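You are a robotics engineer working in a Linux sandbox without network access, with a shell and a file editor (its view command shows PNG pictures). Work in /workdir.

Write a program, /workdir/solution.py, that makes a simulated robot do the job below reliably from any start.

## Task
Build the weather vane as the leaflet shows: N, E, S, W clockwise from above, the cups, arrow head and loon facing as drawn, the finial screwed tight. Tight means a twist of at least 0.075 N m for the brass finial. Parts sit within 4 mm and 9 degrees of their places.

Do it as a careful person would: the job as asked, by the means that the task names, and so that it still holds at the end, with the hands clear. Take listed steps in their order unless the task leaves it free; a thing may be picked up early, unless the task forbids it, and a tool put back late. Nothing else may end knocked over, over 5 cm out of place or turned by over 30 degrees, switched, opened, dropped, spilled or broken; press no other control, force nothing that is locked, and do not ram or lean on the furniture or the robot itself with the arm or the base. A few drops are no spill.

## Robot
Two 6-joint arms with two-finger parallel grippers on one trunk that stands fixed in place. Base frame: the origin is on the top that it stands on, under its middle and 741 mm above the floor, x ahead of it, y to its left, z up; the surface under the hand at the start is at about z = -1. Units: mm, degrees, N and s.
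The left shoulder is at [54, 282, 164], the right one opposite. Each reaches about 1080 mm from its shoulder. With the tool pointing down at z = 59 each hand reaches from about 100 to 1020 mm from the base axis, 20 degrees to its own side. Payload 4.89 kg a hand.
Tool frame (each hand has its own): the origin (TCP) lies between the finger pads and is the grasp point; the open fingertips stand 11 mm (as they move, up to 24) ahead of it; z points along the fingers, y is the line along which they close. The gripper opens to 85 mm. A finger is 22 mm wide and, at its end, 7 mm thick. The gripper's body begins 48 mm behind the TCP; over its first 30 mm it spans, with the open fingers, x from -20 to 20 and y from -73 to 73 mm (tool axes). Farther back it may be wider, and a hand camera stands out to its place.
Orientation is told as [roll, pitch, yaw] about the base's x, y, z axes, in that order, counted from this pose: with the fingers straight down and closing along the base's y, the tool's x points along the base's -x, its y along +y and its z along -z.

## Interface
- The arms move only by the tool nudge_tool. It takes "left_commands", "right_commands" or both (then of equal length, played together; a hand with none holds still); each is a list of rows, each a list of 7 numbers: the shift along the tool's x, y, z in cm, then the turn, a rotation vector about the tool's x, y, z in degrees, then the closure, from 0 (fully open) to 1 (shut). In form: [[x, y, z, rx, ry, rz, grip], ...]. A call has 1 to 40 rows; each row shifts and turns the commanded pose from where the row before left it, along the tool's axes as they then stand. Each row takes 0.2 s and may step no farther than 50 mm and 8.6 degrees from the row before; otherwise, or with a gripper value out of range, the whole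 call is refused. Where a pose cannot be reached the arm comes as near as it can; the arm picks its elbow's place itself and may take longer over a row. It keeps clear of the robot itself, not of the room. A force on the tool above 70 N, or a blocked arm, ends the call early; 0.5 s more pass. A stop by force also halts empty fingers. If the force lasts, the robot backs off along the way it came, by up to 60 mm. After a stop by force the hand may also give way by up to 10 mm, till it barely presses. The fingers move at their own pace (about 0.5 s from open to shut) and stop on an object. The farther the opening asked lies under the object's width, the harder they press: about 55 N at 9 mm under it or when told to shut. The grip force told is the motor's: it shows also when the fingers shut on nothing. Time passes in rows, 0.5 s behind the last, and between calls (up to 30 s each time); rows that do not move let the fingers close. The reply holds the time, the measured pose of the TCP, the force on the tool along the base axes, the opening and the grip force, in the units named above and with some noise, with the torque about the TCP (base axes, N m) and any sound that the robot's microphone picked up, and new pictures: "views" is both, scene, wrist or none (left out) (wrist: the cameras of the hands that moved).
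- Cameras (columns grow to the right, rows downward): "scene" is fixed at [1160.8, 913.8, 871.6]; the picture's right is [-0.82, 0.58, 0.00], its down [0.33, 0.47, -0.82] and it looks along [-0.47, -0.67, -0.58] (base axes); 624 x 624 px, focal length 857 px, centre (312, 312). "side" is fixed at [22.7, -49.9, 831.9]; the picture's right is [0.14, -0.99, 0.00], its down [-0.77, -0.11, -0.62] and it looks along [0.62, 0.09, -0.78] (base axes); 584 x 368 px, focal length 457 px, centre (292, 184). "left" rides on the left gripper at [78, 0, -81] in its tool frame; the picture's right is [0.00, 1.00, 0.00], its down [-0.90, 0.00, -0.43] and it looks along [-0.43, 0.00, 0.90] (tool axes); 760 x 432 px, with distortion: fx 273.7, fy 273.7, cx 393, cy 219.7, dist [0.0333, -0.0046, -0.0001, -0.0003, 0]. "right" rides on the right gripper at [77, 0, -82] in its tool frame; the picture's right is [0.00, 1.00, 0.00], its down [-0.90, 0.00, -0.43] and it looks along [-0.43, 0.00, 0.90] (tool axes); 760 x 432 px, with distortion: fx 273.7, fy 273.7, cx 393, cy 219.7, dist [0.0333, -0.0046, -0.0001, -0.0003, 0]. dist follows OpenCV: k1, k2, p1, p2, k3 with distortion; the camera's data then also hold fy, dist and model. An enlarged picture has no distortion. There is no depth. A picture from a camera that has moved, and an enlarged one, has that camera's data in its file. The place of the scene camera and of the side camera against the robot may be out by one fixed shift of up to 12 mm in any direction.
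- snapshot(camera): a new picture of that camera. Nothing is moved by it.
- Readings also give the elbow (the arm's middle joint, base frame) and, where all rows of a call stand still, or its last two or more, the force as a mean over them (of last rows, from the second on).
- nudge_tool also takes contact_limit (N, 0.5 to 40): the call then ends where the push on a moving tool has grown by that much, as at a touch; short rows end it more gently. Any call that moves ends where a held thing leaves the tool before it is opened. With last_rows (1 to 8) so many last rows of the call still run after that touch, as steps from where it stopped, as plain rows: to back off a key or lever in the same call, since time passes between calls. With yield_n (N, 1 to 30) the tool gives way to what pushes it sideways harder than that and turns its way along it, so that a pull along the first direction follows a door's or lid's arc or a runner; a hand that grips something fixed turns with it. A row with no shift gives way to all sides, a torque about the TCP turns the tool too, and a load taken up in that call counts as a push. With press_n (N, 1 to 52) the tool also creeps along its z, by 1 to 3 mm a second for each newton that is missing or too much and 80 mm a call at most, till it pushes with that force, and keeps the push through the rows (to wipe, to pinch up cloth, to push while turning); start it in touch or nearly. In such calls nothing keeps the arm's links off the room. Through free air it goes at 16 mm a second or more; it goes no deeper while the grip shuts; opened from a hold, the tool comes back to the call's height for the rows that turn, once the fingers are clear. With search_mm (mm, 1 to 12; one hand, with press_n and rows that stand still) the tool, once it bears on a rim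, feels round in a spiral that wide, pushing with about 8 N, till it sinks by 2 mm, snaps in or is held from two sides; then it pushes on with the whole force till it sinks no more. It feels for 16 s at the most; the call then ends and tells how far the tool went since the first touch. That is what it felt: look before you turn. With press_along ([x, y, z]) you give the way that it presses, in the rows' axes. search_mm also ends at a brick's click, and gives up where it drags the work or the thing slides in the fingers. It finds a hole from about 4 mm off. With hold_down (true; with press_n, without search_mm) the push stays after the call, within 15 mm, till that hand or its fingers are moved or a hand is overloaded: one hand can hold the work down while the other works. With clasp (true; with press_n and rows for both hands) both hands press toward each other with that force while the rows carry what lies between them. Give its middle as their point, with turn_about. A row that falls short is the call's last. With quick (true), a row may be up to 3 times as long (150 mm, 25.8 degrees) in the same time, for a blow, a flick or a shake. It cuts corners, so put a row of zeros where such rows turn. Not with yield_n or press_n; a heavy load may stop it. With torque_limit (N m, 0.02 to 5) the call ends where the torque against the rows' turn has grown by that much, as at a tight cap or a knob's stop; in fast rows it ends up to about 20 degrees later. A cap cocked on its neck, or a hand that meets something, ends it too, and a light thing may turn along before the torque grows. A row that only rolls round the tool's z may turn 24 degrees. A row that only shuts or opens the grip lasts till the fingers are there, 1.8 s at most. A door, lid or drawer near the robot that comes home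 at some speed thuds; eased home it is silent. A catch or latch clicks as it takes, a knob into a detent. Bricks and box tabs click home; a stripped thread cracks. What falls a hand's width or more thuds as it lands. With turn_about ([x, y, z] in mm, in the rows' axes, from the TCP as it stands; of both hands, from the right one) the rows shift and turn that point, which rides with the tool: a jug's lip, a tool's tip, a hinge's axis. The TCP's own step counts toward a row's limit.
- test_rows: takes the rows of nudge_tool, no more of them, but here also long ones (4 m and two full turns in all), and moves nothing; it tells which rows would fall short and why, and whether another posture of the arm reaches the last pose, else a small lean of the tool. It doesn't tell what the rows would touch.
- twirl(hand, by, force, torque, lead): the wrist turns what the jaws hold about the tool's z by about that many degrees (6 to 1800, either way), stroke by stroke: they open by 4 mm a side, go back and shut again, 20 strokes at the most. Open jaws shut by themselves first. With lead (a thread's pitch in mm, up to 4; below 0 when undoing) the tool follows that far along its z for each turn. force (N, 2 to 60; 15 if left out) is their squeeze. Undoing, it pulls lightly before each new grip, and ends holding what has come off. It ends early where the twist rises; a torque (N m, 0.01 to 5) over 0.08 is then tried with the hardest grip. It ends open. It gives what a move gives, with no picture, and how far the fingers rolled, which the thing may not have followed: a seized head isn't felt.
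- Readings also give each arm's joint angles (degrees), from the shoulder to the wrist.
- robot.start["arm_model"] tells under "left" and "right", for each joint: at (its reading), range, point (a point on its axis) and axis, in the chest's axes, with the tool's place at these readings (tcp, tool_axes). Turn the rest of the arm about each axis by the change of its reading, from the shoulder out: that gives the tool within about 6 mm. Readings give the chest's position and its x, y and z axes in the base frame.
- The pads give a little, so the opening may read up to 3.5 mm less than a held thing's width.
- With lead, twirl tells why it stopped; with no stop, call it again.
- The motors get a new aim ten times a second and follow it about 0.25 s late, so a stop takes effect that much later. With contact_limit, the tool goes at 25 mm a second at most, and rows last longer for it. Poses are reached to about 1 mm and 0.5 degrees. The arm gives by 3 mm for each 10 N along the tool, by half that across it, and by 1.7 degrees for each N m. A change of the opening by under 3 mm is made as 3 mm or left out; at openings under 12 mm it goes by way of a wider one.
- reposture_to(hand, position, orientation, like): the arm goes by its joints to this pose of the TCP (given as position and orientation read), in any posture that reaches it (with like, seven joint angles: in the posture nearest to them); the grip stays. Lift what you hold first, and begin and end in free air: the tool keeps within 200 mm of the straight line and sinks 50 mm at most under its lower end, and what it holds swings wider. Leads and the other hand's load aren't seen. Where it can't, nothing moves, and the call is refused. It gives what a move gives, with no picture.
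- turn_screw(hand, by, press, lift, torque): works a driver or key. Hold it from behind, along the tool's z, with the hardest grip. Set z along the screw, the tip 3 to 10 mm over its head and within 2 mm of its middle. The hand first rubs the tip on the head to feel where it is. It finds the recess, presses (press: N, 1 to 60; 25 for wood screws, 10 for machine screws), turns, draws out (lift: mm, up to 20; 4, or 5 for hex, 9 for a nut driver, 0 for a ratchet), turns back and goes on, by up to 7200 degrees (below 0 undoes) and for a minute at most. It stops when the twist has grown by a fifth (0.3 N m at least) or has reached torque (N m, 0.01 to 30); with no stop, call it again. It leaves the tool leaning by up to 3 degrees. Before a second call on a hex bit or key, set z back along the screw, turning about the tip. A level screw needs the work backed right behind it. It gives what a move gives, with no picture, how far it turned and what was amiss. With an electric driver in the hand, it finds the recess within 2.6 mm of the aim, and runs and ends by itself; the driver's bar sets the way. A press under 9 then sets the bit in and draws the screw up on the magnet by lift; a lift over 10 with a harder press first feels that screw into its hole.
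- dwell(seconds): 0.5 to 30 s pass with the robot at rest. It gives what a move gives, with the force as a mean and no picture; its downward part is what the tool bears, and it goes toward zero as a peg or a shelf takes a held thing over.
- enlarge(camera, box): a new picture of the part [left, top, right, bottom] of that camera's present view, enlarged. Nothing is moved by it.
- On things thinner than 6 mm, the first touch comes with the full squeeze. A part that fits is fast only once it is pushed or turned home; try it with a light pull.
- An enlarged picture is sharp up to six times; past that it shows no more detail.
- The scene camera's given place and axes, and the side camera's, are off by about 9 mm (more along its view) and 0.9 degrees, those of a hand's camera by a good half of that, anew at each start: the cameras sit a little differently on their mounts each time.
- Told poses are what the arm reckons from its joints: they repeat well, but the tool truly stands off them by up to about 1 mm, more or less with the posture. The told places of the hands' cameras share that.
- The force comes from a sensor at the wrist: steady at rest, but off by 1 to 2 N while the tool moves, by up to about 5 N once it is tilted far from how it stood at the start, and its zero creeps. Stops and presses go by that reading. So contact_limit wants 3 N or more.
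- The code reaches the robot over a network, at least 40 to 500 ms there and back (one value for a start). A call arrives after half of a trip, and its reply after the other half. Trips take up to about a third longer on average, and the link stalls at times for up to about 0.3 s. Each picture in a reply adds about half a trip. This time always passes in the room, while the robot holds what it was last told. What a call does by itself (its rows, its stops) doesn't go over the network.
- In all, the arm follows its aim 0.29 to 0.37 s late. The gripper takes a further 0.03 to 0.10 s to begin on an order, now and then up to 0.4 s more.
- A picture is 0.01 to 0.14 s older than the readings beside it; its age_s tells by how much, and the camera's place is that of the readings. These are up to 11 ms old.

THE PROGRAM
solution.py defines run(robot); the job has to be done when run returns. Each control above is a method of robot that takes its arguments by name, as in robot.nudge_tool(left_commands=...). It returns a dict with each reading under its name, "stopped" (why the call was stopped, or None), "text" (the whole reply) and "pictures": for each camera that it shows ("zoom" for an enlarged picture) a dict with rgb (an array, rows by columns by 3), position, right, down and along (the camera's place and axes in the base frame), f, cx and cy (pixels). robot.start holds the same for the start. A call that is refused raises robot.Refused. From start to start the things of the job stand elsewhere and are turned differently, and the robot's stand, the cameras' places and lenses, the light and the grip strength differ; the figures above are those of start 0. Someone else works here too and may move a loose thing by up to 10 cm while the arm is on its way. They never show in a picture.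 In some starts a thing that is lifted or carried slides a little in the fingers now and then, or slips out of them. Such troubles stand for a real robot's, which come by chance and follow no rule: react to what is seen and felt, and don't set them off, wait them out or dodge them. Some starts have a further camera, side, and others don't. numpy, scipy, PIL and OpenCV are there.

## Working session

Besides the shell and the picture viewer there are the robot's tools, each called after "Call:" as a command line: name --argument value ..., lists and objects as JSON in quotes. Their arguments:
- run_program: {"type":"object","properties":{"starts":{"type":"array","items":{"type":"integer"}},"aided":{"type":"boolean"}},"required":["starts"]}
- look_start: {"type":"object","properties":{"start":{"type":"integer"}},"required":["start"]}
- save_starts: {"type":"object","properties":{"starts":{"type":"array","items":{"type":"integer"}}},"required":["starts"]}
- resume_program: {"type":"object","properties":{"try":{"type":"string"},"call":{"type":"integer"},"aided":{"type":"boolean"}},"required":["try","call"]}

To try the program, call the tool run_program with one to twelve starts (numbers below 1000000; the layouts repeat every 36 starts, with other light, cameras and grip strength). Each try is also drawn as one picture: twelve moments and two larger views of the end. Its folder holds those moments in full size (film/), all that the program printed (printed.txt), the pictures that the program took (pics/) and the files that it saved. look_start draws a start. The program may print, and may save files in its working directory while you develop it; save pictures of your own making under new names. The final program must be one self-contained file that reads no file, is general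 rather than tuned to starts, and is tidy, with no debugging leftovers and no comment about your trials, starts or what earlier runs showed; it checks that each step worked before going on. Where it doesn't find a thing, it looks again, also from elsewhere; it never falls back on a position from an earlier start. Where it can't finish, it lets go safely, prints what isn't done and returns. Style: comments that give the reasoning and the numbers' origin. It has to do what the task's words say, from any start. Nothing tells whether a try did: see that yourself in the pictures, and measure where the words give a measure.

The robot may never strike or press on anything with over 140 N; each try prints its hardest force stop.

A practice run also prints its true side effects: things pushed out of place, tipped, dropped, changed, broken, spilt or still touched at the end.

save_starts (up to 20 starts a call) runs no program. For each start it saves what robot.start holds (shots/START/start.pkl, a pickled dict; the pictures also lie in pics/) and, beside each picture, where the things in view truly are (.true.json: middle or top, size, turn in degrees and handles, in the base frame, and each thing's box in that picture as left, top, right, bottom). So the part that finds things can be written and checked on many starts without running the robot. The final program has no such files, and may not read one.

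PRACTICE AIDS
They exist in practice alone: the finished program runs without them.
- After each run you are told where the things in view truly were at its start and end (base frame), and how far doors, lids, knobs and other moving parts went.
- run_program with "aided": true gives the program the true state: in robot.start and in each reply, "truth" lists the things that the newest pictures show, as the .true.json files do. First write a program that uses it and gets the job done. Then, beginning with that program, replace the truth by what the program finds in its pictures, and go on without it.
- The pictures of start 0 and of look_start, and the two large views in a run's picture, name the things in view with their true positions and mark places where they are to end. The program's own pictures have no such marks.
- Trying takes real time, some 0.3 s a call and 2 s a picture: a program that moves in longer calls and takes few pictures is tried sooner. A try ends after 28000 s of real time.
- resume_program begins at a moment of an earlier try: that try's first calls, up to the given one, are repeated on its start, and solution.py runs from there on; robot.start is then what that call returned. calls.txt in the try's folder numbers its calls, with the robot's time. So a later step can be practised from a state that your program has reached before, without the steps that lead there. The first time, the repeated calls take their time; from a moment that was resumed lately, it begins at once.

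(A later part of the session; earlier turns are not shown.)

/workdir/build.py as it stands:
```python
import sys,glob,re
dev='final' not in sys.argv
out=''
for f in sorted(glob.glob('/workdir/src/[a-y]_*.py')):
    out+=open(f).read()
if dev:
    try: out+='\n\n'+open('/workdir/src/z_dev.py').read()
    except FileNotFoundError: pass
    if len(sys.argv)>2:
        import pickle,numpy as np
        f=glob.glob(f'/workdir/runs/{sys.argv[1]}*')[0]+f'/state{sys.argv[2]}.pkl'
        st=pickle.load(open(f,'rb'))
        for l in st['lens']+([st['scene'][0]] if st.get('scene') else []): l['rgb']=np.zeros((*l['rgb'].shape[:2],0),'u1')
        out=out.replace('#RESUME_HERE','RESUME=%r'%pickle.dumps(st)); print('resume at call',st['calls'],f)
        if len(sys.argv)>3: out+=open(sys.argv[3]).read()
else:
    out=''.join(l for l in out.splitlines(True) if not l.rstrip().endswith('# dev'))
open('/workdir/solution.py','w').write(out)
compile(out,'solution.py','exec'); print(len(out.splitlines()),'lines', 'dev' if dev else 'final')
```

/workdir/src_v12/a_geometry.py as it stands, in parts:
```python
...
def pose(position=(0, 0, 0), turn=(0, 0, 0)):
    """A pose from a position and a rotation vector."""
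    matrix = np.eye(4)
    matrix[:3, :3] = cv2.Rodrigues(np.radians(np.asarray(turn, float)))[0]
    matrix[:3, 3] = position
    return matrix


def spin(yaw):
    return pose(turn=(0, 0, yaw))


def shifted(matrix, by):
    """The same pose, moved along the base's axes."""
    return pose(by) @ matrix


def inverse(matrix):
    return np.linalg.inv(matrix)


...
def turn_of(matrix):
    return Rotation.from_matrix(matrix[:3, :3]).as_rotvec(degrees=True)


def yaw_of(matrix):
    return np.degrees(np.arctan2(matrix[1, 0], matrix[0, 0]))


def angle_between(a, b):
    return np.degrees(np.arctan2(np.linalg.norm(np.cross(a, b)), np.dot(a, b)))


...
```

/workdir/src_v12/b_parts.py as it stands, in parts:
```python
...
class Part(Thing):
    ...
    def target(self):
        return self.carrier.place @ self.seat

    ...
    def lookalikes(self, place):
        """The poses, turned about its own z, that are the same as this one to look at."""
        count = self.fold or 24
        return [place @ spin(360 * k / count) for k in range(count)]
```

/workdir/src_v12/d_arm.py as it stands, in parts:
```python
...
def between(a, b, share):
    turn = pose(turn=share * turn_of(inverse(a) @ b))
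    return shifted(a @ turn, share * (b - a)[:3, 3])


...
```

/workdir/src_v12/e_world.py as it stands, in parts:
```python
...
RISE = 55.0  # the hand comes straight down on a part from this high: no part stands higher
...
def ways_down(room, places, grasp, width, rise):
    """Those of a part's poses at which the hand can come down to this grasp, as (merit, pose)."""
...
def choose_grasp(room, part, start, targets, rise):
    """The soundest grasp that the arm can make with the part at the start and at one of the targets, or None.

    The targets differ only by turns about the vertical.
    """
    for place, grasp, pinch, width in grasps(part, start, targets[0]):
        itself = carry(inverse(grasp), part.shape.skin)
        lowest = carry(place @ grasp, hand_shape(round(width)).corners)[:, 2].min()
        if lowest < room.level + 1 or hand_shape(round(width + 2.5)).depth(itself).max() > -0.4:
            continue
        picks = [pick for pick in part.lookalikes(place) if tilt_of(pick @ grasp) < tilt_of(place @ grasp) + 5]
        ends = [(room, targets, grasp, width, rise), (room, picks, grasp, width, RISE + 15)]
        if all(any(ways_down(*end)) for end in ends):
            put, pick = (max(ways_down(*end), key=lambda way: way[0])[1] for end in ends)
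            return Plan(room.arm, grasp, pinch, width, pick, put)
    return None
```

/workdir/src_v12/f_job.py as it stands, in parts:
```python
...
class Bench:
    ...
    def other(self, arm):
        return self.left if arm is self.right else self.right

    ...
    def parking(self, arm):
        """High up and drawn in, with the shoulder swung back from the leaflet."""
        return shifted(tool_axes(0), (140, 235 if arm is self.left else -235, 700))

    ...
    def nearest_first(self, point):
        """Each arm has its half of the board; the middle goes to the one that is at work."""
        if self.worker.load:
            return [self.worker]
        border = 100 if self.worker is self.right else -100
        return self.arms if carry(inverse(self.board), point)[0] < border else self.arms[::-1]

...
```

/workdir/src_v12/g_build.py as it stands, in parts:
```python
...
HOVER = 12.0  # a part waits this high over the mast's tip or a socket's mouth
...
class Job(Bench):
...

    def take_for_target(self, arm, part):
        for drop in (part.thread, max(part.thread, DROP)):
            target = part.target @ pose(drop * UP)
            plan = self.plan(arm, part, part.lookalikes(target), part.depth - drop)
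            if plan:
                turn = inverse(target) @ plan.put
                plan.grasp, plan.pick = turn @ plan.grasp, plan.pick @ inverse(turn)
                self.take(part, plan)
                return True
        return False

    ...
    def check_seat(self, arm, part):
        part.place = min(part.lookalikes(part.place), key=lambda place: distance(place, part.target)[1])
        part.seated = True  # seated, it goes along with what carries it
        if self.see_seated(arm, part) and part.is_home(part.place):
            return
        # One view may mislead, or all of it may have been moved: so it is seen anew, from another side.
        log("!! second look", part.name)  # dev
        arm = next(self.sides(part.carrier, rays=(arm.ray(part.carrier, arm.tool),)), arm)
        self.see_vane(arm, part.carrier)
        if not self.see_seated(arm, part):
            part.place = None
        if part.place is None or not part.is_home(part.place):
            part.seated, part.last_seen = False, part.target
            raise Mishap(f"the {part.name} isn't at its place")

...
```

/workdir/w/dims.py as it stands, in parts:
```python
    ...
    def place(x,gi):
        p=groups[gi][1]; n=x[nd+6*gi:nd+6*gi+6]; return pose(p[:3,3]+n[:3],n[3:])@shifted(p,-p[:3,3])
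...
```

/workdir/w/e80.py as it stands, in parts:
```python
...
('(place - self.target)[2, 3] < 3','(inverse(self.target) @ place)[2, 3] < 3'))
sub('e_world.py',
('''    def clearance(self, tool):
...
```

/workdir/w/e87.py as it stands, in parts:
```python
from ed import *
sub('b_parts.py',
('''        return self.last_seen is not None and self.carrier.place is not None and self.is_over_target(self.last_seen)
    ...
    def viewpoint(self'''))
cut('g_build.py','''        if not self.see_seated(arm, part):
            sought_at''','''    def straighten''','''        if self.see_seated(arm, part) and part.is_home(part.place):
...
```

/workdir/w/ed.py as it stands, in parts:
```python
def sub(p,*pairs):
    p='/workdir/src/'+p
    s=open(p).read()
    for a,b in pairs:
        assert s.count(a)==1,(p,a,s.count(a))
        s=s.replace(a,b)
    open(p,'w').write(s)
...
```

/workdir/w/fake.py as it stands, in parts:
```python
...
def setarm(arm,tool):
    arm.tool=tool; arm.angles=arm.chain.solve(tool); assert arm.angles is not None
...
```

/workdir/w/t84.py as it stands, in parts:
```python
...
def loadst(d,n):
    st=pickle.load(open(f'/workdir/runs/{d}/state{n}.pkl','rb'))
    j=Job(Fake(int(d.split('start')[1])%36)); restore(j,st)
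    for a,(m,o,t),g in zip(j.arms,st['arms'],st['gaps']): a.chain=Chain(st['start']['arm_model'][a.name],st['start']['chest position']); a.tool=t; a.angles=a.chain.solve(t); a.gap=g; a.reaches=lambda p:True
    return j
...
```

```bash
cd /workdir; cat w/t84.py | head -40; cat src/z_dev.py; ls runs/039_start291/*.pkl | grep state | xargs -n1 basename | tr '\n' ' '
```

```text
from fake import *
def loadst(d,n):
    st=pickle.load(open(f'/workdir/runs/{d}/state{n}.pkl','rb'))
    j=Job(Fake(int(d.split('start')[1])%36)); restore(j,st)
    for a,(m,o,t),g in zip(j.arms,st['arms'],st['gaps']): a.chain=Chain(st['start']['arm_model'][a.name],st['start']['chest position']); a.tool=t; a.angles=a.chain.solve(t); a.gap=g; a.reaches=lambda p:True
    return j
if __name__=='__main__':
    n=sorted(glob.glob('/workdir/runs/039_start285/state17_*'))[0].split('state')[1][:-4]
    j=loadst('039_start285',n); f=j.parts[-1]; a=j.right
    print('\nscale',j.scale,fmt(inverse(j.board)@f.place),'bar',fmt(inverse(j.board)@j.parts[14].place),'loon',fmt(inverse(j.board)@j.parts[15].place))
    setarm(j.left,j.parking(j.left))
    room=j.room(a,[f,j.leaflet],f.middle); T=f.lookalikes(f.target@pose(f.thread*UP))
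    for place,grasp,pinch,width in grasps(f,f.place,T[0]):
        if pinch[0]==0 and pinch[2]<18: continue
        itself=carry(inverse(grasp),f.shape.skin); low=carry(place@grasp,hand_shape(round(width)).corners)[:,2].min()-room.level
        dep=hand_shape(round(width+2.5)).depth(itself).max()
        if low>0.3 and (place@grasp)[2,0]>-0.1: print('tilt %.0f'%tilt_of(place@grasp),pinch,'low %.1f dep %.1f'%(low,dep),len(list(ways_down(room,T,grasp,width,HOVER))),len(list(ways_down(room,f.lookalikes(place),grasp,width,RISE+15))))
import pickle, time as _time
_n=[0]; _t0=_time.time()
def _fmt(a):
    if isinstance(a,np.ndarray) and a.shape==(4,4):
        return '(%.1f %.1f %.1f |%.1f %.1f %.1f)'%(*a[:3,3],*Rotation.from_matrix(a[:3,:3]).as_euler('xyz',True))
    if isinstance(a,np.ndarray): return str(np.round(a,2).tolist())
    if isinstance(a,float): return '%.2f'%a
    if isinstance(a,(list,tuple)): return '['+' '.join(_fmt(x) for x in a)+']'
    return str(a)
def log(*args):
    views=[a for a in args if isinstance(a,View)]; shapes=[a for a in args if isinstance(a,Shape)]
    poses=[a for a in args if isinstance(a,np.ndarray) and a.shape==(4,4)]
    k=next((i for i,a in enumerate(args) if isinstance(a,Shape)),len(args))
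    text=' '.join(_fmt(a) for a in args[:k] if not isinstance(a,View))
    if views:
        _n[0]+=1; text+=' #%d'%_n[0]
        v=views[0]; im=(255*(v.rgb[:,:,::-1]/255.)**0.75).astype('u1').copy()
        for sh,p in zip(shapes,poses[-len(shapes):]):
            for q in Outline(v,sh,p,most=1500).pixels: cv2.circle(im,tuple(int(x) for x in np.round(q*8)),7,(0,255,0),-1,cv2.LINE_AA,3)
        cv2.putText(im,'%d '%_n[0]+text[:40],(3,18),0,.6,(255,0,255),2)
        cv2.imwrite('v%03d.jpg'%_n[0],im)
        pickle.dump(({k:x for k,x in v.__dict__.items() if k!='_edges'},poses),open('v%03d.pkl'%_n[0],'wb'))
    with open('log.txt','a') as f: f.write(text+'\n')
def _plain(a):
    if isinstance(a,View): return {k:x for k,x in a.__dict__.items() if k!='_edges'}
    if isinstance(a,(list,tuple)): return [_plain(x) for x in a]
    return a
def dump(name,*args):
    import os
    while os.path.exists(name+'.pkl'): name+='_'
    pickle.dump(_plain(args),open(name+'.pkl','wb'))
_calls=[0]
def snap(job,tag=''):
    st=dict(scale=job.scale,board=job.board,foot=job.foot.place,leaflet=job.leaflet.place,home=job.leaflet_home,worker=job.worker.name,more=[(p.seat,p.last_seen) for p in job.parts],
        loads=[a.load and (job.parts.index(a.load.part),a.load.held,a.load.pinch) for a in job.arms],gaps=[a.gap for a in job.arms],gains=[a.gain for a in job.arms],
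        parts=[(p.place,p.seated,p.stand.place if p.stand else None) for p in job.parts],
        arms=[(a.mounting_error,a.opening,a.tool) for a in job.arms],calls=_calls[0],
        start={k:v for k,v in job.robot.start.items() if k in('arm_model','chest position')},lens=[a.lens for a in job.arms],mount=[a.mount for a in job.arms],scene=job.scene and (job.scene.lens,job.scene.mounting_error))
    pickle.dump(st,open('state%02d%s.pkl'%(sum(p.seated for p in job.parts),tag),'wb'))
    log('== call',_calls[0],'t',_calls[-1],'cpu',_time.process_time(),'wall',_time.time()-_t0)
def restore(job,st):
    job.scale=s=st['scale']; job.board=st['board']; job.leaflet_home=st['home']; job.worker=getattr(job,st.get('worker','right'))
    job.foot=Thing('foot',Shape(foot_solids(),scale=s,step=2),st['foot'],4); job.leaflet=Thing('leaflet',Shape(leaflet_solids(),step=6),st['leaflet'])
    job.parts=[]
    if st.get('scene'): job.scene.lens,job.scene.mounting_error=st['scene']; job.scene.mount=camera_pose(job.scene.lens)
    else: job.scene=None
    for d,(_,c,seat) in zip(designs(),steps()): job.parts.append(Part(d,s,next(t for t in (job.foot,*job.parts) if t.name==c),seat))
    for p,(a,b) in zip(job.parts,st.get('more',[])): p.seat,p.last_seen=a,b
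    for a,g in zip(job.arms,st.get('gains',[])): a.gain=g
    for a,l in zip(job.arms,st.get('loads',[])): a.load=l and Load(job.parts[l[0]],*l[1:])
    for p,(a,b,c) in zip(job.parts,st['parts']):
        p.place,p.seated=a,b
        if p.stand: p.stand.place=c
    for a,(m,o,t),l,mo in zip(job.arms,st['arms'],st['lens'],st['mount']): a.mounting_error,a.opening,a.lens,a.mount=m,o,l,mo
class _Counting:
    def __init__(s,robot): s._r=robot; s.start=robot.start; s.Refused=robot.Refused
    def __getattr__(s,name):
        f=getattr(s._r,name)
        def g(**k):
            r=f(**k); _calls[:]=[_calls[0]+1,r.get('time_s',_calls[-1])]
            for key in r:
                if 'sound' in key or 'heard' in key or 'microph' in key: log('!! sound',key,r[key])
            return r
        return g
_run=run
RESUME=None
#RESUME_HERE
def run(robot):
    if not RESUME: return _run(_Counting(robot))
    st=pickle.loads(RESUME); _calls[:]=[st['calls'],0]
    r=_Counting(robot); r.start=dict(robot.start); r.start.update(st['start']); r.start['pictures']={'right':st['lens'][0],'left':st['lens'][1],'scene':st['lens'][1]}
    job=Job(r); restore(job,st); _n[0]=100
    resumed(job)
def resumed(job):
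    job.prepare=lambda: job.take_stock()
    job.run()
state00.pkl state01.pkl state02.pkl state03.pkl state04.pkl state05.pkl state06.pkl state07.pkl state08.pkl state09.pkl state10.pkl state11.pkl state12.pkl state13.pkl state14.pkl state15.pkl state16.pkl state17.pkl 
```

```bash
cd /workdir; sed -n 1,60p src/a_geometry.py; grep -n "def " src/a_geometry.py src/d_arm.py | cut -c1-140; grep -h "plan bar\|plan W\|plan cross\|plan rotor" runs/039_*/log.txt | cut -c1-110 | awk '{$1="";print}' | sort | uniq -c | sort -rn | head -30
```

```text
"""Builds the weather vane as its leaflet shows.

Each part is a set of convex solids whose edges are fitted to enlarged pictures. The bare foot serves
to calibrate the cameras and to measure the kit's size; then the parts are sought on the board. One
arm at a time takes a part, looks how it sits in the fingers and where the vane stands now, lets it
down till it bears, and looks whether it is at its place. What has slipped out or been moved is sought
and fetched again. The finial is turned in short strokes till the wrist feels the twist asked for.
The leaflet, where it is in a shoulder's way, is set aside, and at the end put back.
"""

from dataclasses import dataclass
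from functools import cached_property, lru_cache, reduce
from itertools import chain, islice, product, takewhile

import cv2
import numpy as np
from scipy.spatial import ConvexHull, cKDTree
from scipy.spatial.distance import cdist
from scipy.spatial.transform import Rotation

UP = np.array([0.0, 0.0, 1.0])


# ------------------------------------------------------------------------------------------------
# Poses: 4 x 4 matrices, in mm and degrees
# ------------------------------------------------------------------------------------------------

def pose(position=(0, 0, 0), turn=(0, 0, 0)):
    """A pose from a position and a rotation vector."""
    matrix = np.eye(4)
    matrix[:3, :3] = cv2.Rodrigues(np.radians(np.asarray(turn, float)))[0]
    matrix[:3, 3] = position
    return matrix


def spin(yaw):
    return pose(turn=(0, 0, yaw))


def shifted(matrix, by):
    """The same pose, moved along the base's axes."""
    return pose(by) @ matrix


def inverse(matrix):
    return np.linalg.inv(matrix)


def carry(matrix, points):
    return np.asarray(points, float) @ matrix[:3, :3].T + matrix[:3, 3]


def turn_of(matrix):
    return Rotation.from_matrix(matrix[:3, :3]).as_rotvec(degrees=True)


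def yaw_of(matrix):
    return np.degrees(np.arctan2(matrix[1, 0], matrix[0, 0]))


src/a_geometry.py:28:def pose(position=(0, 0, 0), turn=(0, 0, 0)):
src/a_geometry.py:36:def spin(yaw):
src/a_geometry.py:40:def shifted(matrix, by):
src/a_geometry.py:45:def inverse(matrix):
src/a_geometry.py:49:def carry(matrix, points):
src/a_geometry.py:53:def turn_of(matrix):
src/a_geometry.py:57:def yaw_of(matrix):
src/a_geometry.py:61:def angle_between(a, b):
src/a_geometry.py:65:def unit(vector):
src/a_geometry.py:69:def wrap(angle, period=360.0):
src/a_geometry.py:77:def box(x, y, z):
src/a_geometry.py:83:def circle(radius, z, sides=36):
src/a_geometry.py:88:def square(side, z):
src/a_geometry.py:92:def turned(*profile, sides=36):
src/a_geometry.py:97:def plate(outline, thickness):
src/a_geometry.py:108:    def __init__(self, solids, rims=(), scale=1.0, step=1.5):
src/a_geometry.py:146:    def skin(self):
src/a_geometry.py:157:    def lying(self, side):
src/a_geometry.py:163:    def stable_sides(self):
src/a_geometry.py:171:    def depth(self, points):
src/a_geometry.py:175:    def hides(self, points, eye):
src/d_arm.py:15:def tool_axes(yaw, tilt=0):
src/d_arm.py:20:def between(a, b, share):
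src/d_arm.py:25:def distance(a, b):
src/d_arm.py:30:def fingertip(gap):
src/d_arm.py:36:def fingers_shape(gap):
src/d_arm.py:48:def body_shape():
src/d_arm.py:56:def hand_shape(gap):
src/d_arm.py:63:    def __init__(self, model, chest):
src/d_arm.py:74:    def forward(self, angles):
src/d_arm.py:83:    def solve(self, target):
src/d_arm.py:100:    def limbs(self, angles, count=None):
src/d_arm.py:122:    def __init__(self, robot, name, slack=0.45):
src/d_arm.py:127:    def look(self, points, margin=8):
src/d_arm.py:146:    def __init__(self, robot, name):
src/d_arm.py:157:    def fingers(self):
src/d_arm.py:160:    def read(self, reply):
src/d_arm.py:172:    def commands(self, steps):
src/d_arm.py:177:    def send(self, steps, **options):
src/d_arm.py:186:    def steps(self, path, speed):
src/d_arm.py:198:    def reaches(self, path):
src/d_arm.py:205:    def follow(self, path, speed=200, **options):
src/d_arm.py:208:    def go(self, *path, speed=200, **options):
src/d_arm.py:215:    def settle(self, goal):
src/d_arm.py:223:    def open_to(self, opening):
src/d_arm.py:227:    def feels_something(self):
src/d_arm.py:231:    def mean_twist(self):
src/d_arm.py:239:    def ray(self, thing, tool):
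src/d_arm.py:243:    def viewpoint(self, point, yaw, lean, away, tilt=0):
      1  rotor left tilts 30.25 30.00 cam 0.50 width 23.31 pinch [0.0, 0.0, 17.48]
      1  rotor left tilts 30.21 29.99 cam 0.50 width 22.27 pinch [0.0, 0.0, 17.54]
      1  rotor left tilts 30.13 30.01 cam 0.50 width 22.67 pinch [0.0, 0.0, 17.52]
      1  rotor left tilts 30.00 30.05 cam 0.50 width 23.84 pinch [0.0, 0.0, 17.45]
      1  rotor left tilts 30.00 30.02 cam 0.50 width 22.63 pinch [0.0, 0.0, 17.52]
      1  rotor left tilts 30.00 30.02 cam 0.50 width 22.32 pinch [0.0, 0.0, 17.54]
      1  rotor left tilts 30.00 30.01 cam 0.50 width 22.67 pinch [0.0, 0.0, 17.52]
      1  rotor left tilts 30.00 30.01 cam 0.50 width 22.13 pinch [0.0, 0.0, 17.55]
      1  rotor left tilts 30.00 30.00 cam 0.50 width 23.31 pinch [0.0, 0.0, 17.48]
      1  rotor left tilts 30.00 30.00 cam 0.50 width 23.18 pinch [0.0, 0.0, 17.49]
      1  rotor left tilts 30.00 30.00 cam 0.50 width 22.50 pinch [0.0, 0.0, 17.53]
      1  rotor left tilts 30.00 29.99 cam 0.50 width 23.80 pinch [0.0, 0.0, 17.46]
      1  rotor left tilts 30.00 29.99 cam 0.50 width 22.27 pinch [0.0, 0.0, 17.54]
      1  rotor left tilts 30.00 29.98 cam 0.50 width 23.16 pinch [0.0, 0.0, 17.49]
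      1  rotor left tilts 30.00 29.96 cam 0.50 width 22.68 pinch [0.0, 0.0, 17.52]
      1  cross right tilts 50.00 50.00 cam 0.77 width 44.90 pinch [-7.0, 0.0, 17.18]
      1  cross right tilts 50.00 50.00 cam 0.77 width 44.82 pinch [-7.0, 0.0, 17.2]
      1  cross right tilts 50.00 50.00 cam 0.77 width 43.91 pinch [-7.0, 0.0, 17.34]
      1  cross right tilts 50.00 50.00 cam 0.77 width 43.66 pinch [-7.0, 0.0, 17.38]
      1  cross right tilts 50.00 50.00 cam 0.77 width 43.61 pinch [-7.0, 0.0, 17.38]
      1  cross right tilts 50.00 50.00 cam 0.77 width 42.72 pinch [-7.0, 0.0, 17.52]
      1  cross right tilts 50.00 50.00 cam 0.77 width 42.70 pinch [-7.0, 0.0, 17.52]
      1  cross right tilts 50.00 50.00 cam 0.77 width 42.62 pinch [-7.0, 0.0, 17.53]
      1  cross right tilts 50.00 50.00 cam 0.77 width 42.38 pinch [-7.0, 0.0, 17.57]
      1  cross right tilts 50.00 50.00 cam 0.77 width 42.04 pinch [-7.0, 0.0, 17.62]
      1  cross right tilts 50.00 50.00 cam 0.77 width 41.94 pinch [-7.0, 0.0, 17.63]
      1  cross right tilts 50.00 50.00 cam 0.77 width 41.68 pinch [-7.0, 0.0, 17.67]
      1  bar left tilts 20.00 20.02 cam 0.34 width 22.50 pinch [0.0, 0.0, 17.53]
      1  bar left tilts 20.00 20.00 cam 0.34 width 22.13 pinch [0.0, 0.0, 17.55]
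      1  bar left tilts 20.00 19.98 cam 0.34 width 22.67 pinch [0.0, 0.0, 17.52]
```

```bash
cd /workdir; python3 build.py >/dev/null; cd w; cat > t90.py <<'E'
from t84 import *
for name,n in (('bar',14),('W',6)):
  for d in sorted(glob.glob('/workdir/runs/039_*')):
    d=os.path.basename(d)
    j=loadst(d,'%02d'%n); p=j.parts[n]; assert p.name==name
    if p.place is None: continue
    a=j.nearest_first(p.middle)[0]; setarm(j.other(a),j.parking(j.other(a)))
    room=j.room(a,[p],p.middle); T=p.lookalikes(p.target)
    plan=choose_grasp(room,p,p.place,T,p.depth+HOVER)
    if not plan: print(d,'none'); continue
    B=inverse(j.board)
    f=lambda ws:[(round(m,2),round(yaw_of(B@pl)),np.round((pl@plan.grasp)[:3,2],1).tolist()) for m,pl in ws]
    print(name,d[-3:],a.name,'pick',f(ways_down(room,p.lookalikes(p.place),plan.grasp,plan.width,RISE+15)),'put',f(ways_down(room,T,plan.grasp,plan.width,p.depth+HOVER)))
E
sed -i '1a import os' t90.py; timeout 500 python3 t90.py 2>&1 | sed 's/np.float64//g' | cut -c1-230; cd ..; python3 build.py final
```

```text
bar 272 left pick [((4.54), 180, [0.0, 0.0, -1.0])] put [((8.01), 0, [0.0, 0.0, -1.0]), ((7.26), -180, [0.0, 0.0, -1.0])]
bar 278 left pick [((5.3), 180, [-0.0, -0.3, -1.0])] put [((7.8), 0, [0.0, 0.3, -1.0]), ((7.73), -180, [-0.0, -0.3, -1.0])]
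bar 282 left pick [((5.2), 0, [-0.1, -0.3, -0.9]), ((4.95), 180, [0.1, 0.3, -0.9])] put [((7.76), 0, [-0.1, -0.3, -0.9]), ((7.77), 180, [0.1, 0.3, -0.9])]
bar 283 left pick [((4.86), -180, [0.0, -0.0, -1.0])] put [((7.99), 0, [-0.0, -0.0, -1.0]), ((7.36), 180, [-0.0, -0.0, -1.0])]
bar 284 left pick [((5.18), 0, [0.0, 0.3, -0.9]), ((5.3), 180, [-0.0, -0.3, -0.9])] put [((7.77), 0, [0.0, 0.3, -0.9]), ((7.7), -180, [-0.0, -0.3, -0.9])]
bar 285 left pick [((5.31), 0, [-0.0, 0.3, -0.9]), ((5.25), -180, [0.0, -0.3, -0.9])] put [((7.81), 0, [-0.0, 0.3, -0.9]), ((7.6), 180, [0.0, -0.3, -0.9])]
bar 286 left pick [((4.52), -180, [0.0, 0.0, -1.0])] put [((8.0), 0, [-0.0, -0.0, -1.0]), ((7.27), 180, [-0.0, -0.0, -1.0])]
bar 287 left pick [((4.48), -180, [0.0, 0.0, -1.0])] put [((7.98), 0, [-0.0, -0.0, -1.0]), ((7.37), 180, [-0.0, -0.0, -1.0])]
bar 288 left pick [((4.51), 180, [0.0, -0.0, -1.0])] put [((8.0), 0, [-0.0, -0.0, -1.0]), ((7.28), -180, [-0.0, -0.0, -1.0])]
bar 289 left pick [((5.08), 180, [0.0, -0.0, -1.0])] put [((7.98), 0, [0.0, -0.0, -1.0]), ((7.25), -180, [0.0, -0.0, -1.0])]
bar 290 left pick [((4.74), -180, [0.0, -0.0, -1.0])] put [((7.95), 0, [-0.0, -0.0, -1.0]), ((7.24), 180, [-0.0, -0.0, -1.0])]
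bar 291 left pick [((4.47), -180, [0.0, 0.0, -1.0])] put [((8.0), 0, [0.0, -0.0, -1.0]), ((7.21), 180, [0.0, -0.0, -1.0])]
W 272 right pick [((6.52), 0, [-0.0, 0.0, -1.0]), ((6.63), -180, [-0.0, 0.0, -1.0])] put [((7.29), -1, [0.0, 0.0, -1.0])]
W 278 right pick [((6.41), -1, [-0.1, -0.4, -0.9]), ((6.58), 179, [0.1, 0.4, -0.9])] put [((6.24), 180, [0.0, 0.2, -1.0])]
W 282 right pick [((6.43), 0, [0.0, -0.0, -1.0]), ((6.43), 180, [0.0, -0.0, -1.0])] put [((6.82), 0, [0.0, -0.0, -1.0])]
W 283 right pick [((6.77), 0, [0.0, 0.0, -1.0]), ((6.97), 180, [0.0, 0.0, -1.0])] put [((7.24), 0, [0.0, 0.0, -1.0])]
W 284 right pick [((6.65), 0, [-0.0, -0.0, -1.0]), ((6.67), 180, [-0.0, -0.0, -1.0])] put [((6.85), 0, [-0.0, 0.0, -1.0])]
W 285 right pick [((6.67), 0, [-0.0, 0.0, -1.0]), ((6.89), 180, [-0.0, 0.0, -1.0])] put [((6.88), 0, [-0.0, -0.0, -1.0])]
W 286 right pick [((6.57), 0, [-0.0, -0.0, -1.0]), ((6.65), -180, [-0.0, -0.0, -1.0])] put [((6.7), 0, [0.0, -0.0, -1.0])]
W 287 right pick [((6.55), 0, [0.0, -0.3, -1.0]), ((6.93), 180, [-0.0, 0.3, -1.0])] put [((5.88), 180, [-0.0, 0.1, -1.0])]
W 288 right pick [((6.78), 0, [-0.0, 0.0, -1.0]), ((6.85), 180, [-0.0, 0.0, -1.0])] put [((6.91), 0, [0.0, -0.0, -1.0])]
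W 289 right pick [((6.81), 0, [0.0, 0.0, -1.0]), ((6.88), 180, [0.0, 0.0, -1.0])] put [((7.5), 0, [0.0, -0.0, -1.0])]
W 290 right pick [((5.26), 0, [-0.2, -0.6, -0.8])] put [((6.77), 180, [0.2, 0.6, -0.8])]
W 291 right pick [((6.71), 0, [-0.0, -0.0, -1.0]), ((6.7), 180, [-0.0, -0.0, -1.0])] put [((7.16), 0, [0.0, 0.0, -1.0])]
2184 lines final
```

```bash
cd /workdir; sed -n 1,34p src/d_arm.py; sed -n 60,76p src/a_geometry.py; cat w/ed.py
```

```text
# ------------------------------------------------------------------------------------------------
# The arms
# ------------------------------------------------------------------------------------------------

STRAIGHT_DOWN = np.diag([-1.0, 1.0, -1.0, 1.0])  # the tool's axes at the orientation [0, 0, 0]
FULL_GAP = 85.0


class Mishap(Exception):
    """A step didn't go as planned."""


def tool_axes(yaw, tilt=0):
    """The tool pointing down, then tilted so that the camera's side goes up, then turned."""
    return spin(yaw) @ pose(turn=(0, tilt, 0)) @ STRAIGHT_DOWN


def between(a, b, share):
    turn = pose(turn=share * turn_of(inverse(a) @ b))
    return shifted(a @ turn, share * (b - a)[:3, 3])


def distance(a, b):
    """From one pose to another: (mm, degrees)."""
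    return np.linalg.norm((b - a)[:3, 3]), np.linalg.norm(turn_of(inverse(a) @ b))


def fingertip(gap):
    """How far the tips stand ahead of the TCP: the pads swing on links of 57 mm (11 to 24 mm)."""
    return np.sqrt(57.15 ** 2 - (gap / 2 - 5.2) ** 2) - 32.8



def angle_between(a, b):
    return np.degrees(np.arctan2(np.linalg.norm(np.cross(a, b)), np.dot(a, b)))


def unit(vector):
    return vector / np.linalg.norm(vector)


def wrap(angle, period=360.0):
    return (angle + period / 2) % period - period / 2


# ------------------------------------------------------------------------------------------------
# Shapes: unions of convex solids, each given by its corner points
# ------------------------------------------------------------------------------------------------

def sub(p,*pairs):
    p='/workdir/src/'+p
    s=open(p).read()
    for a,b in pairs:
        assert s.count(a)==1,(p,a,s.count(a))
        s=s.replace(a,b)
    open(p,'w').write(s)
def cut(p,a,b,new):
    p='/workdir/src/'+p
    s=open(p).read(); assert s.count(a)==1,(a,s.count(a))
    i=s.index(a); j=s.index(b,i) if b else len(s)
    open(p,'w').write(s[:i]+new+s[j:])
```

```bash
cd /workdir/w; cat > e88.py <<'E'
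from ed import *
moved='''def between(a, b, share):
    turn = pose(turn=share * turn_of(inverse(a) @ b))
    return shifted(a @ turn, share * (b - a)[:3, 3])


def distance(a, b):
    """From one pose to another: (mm, degrees)."""
    return np.linalg.norm((b - a)[:3, 3]), np.linalg.norm(turn_of(inverse(a) @ b))


'''
sub('d_arm.py',(moved,''))
sub('a_geometry.py',('def angle_between(a, b):',moved+'def angle_between(a, b):'))
sub('b_parts.py',('''        return [place @ spin(360 * k / count) for k in range(count)]
''','''        return [place @ spin(360 * k / count) for k in range(count)]

    def count_from(self, frame):
        """Of its lookalikes, let the one that is turned most like this frame stand for its place."""
        self.place = min(self.lookalikes(self.place), key=lambda place: distance(place, frame)[1])
'''))
sub('e_world.py',('''    The targets differ only by turns about the vertical.
    """
''','''    The targets differ only by turns about the vertical.
    """
    def merit(ways):
        """A front and a back that look alike may yet differ, so they are swapped only for much more room."""
        (at_put, put), (at_pick, pick) = ways
        is_swapped = part.fold == 2 and distance(inverse(targets[0]) @ put, inverse(start) @ pick)[1] > 135
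        return at_put + at_pick - 1.5 * is_swapped

'''),('''            put, pick = (max(ways_down(*end), key=lambda way: way[0])[1] for end in ends)
''','''            (_, put), (_, pick) = max(product(*(ways_down(*end) for end in ends)), key=merit)
'''))
sub('g_build.py',('''    def take_for_target(self, arm, part):
''','''    def take_for_target(self, arm, part):
        part.count_from(self.board)  # the kit is laid out with all fronts to one side
'''),('''        part.place = min(part.lookalikes(part.place), key=lambda place: distance(place, part.target)[1])
''','''        part.count_from(part.target)
'''))
E
python3 e88.py; cd ..; python3 build.py; cd w; cat > t91.py <<'E'
from t84 import *
import os
for name,n in (('bar',14),('W',6),('cross',2),('rotor',8)):
  out=[]
  for d in sorted(glob.glob('/workdir/runs/039_*')):
    d=os.path.basename(d)
    j=loadst(d,'%02d'%n); p=j.parts[n]; assert p.name==name
    if p.place is None: continue
    a=j.nearest_first(p.middle)[0]; setarm(j.other(a),j.parking(j.other(a)))
    got=[]; j.take=lambda part,plan: got.append(plan); j.leaflet.place=None if name=='rotor' else j.leaflet.place
    j.take_for_target(a,p)
    out.append(round(yaw_of(p.target@inverse(got[0].pick))) if got else None)
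  print('\nRES',name,out)
E
timeout 500 python3 t91.py 2>&1 | grep "RES\|Error"
```

```text
2306 lines dev
RES bar [0, 0, 0, 0, 0, 0, 0, 0, 0, 0, 0, 0]
RES W [179, -179, -180, -180, -180, -180, 180, -180, -180, -180, 180, -180]
RES cross [-45, -45, -45, -45, -45, -45, -45, -45, -45, -45, -45, -45]
RES rotor [0, 0, 0, 0, 0, 0, 0, 0, 0, 0, 0, 0]
```

```bash
cd /workdir; python3 build.py final; cp -r src src_v13; cp solution.py /tmp/final_v13.py; awk 'length>120' solution.py | wc -l
```

```text
2195 lines final
0
```

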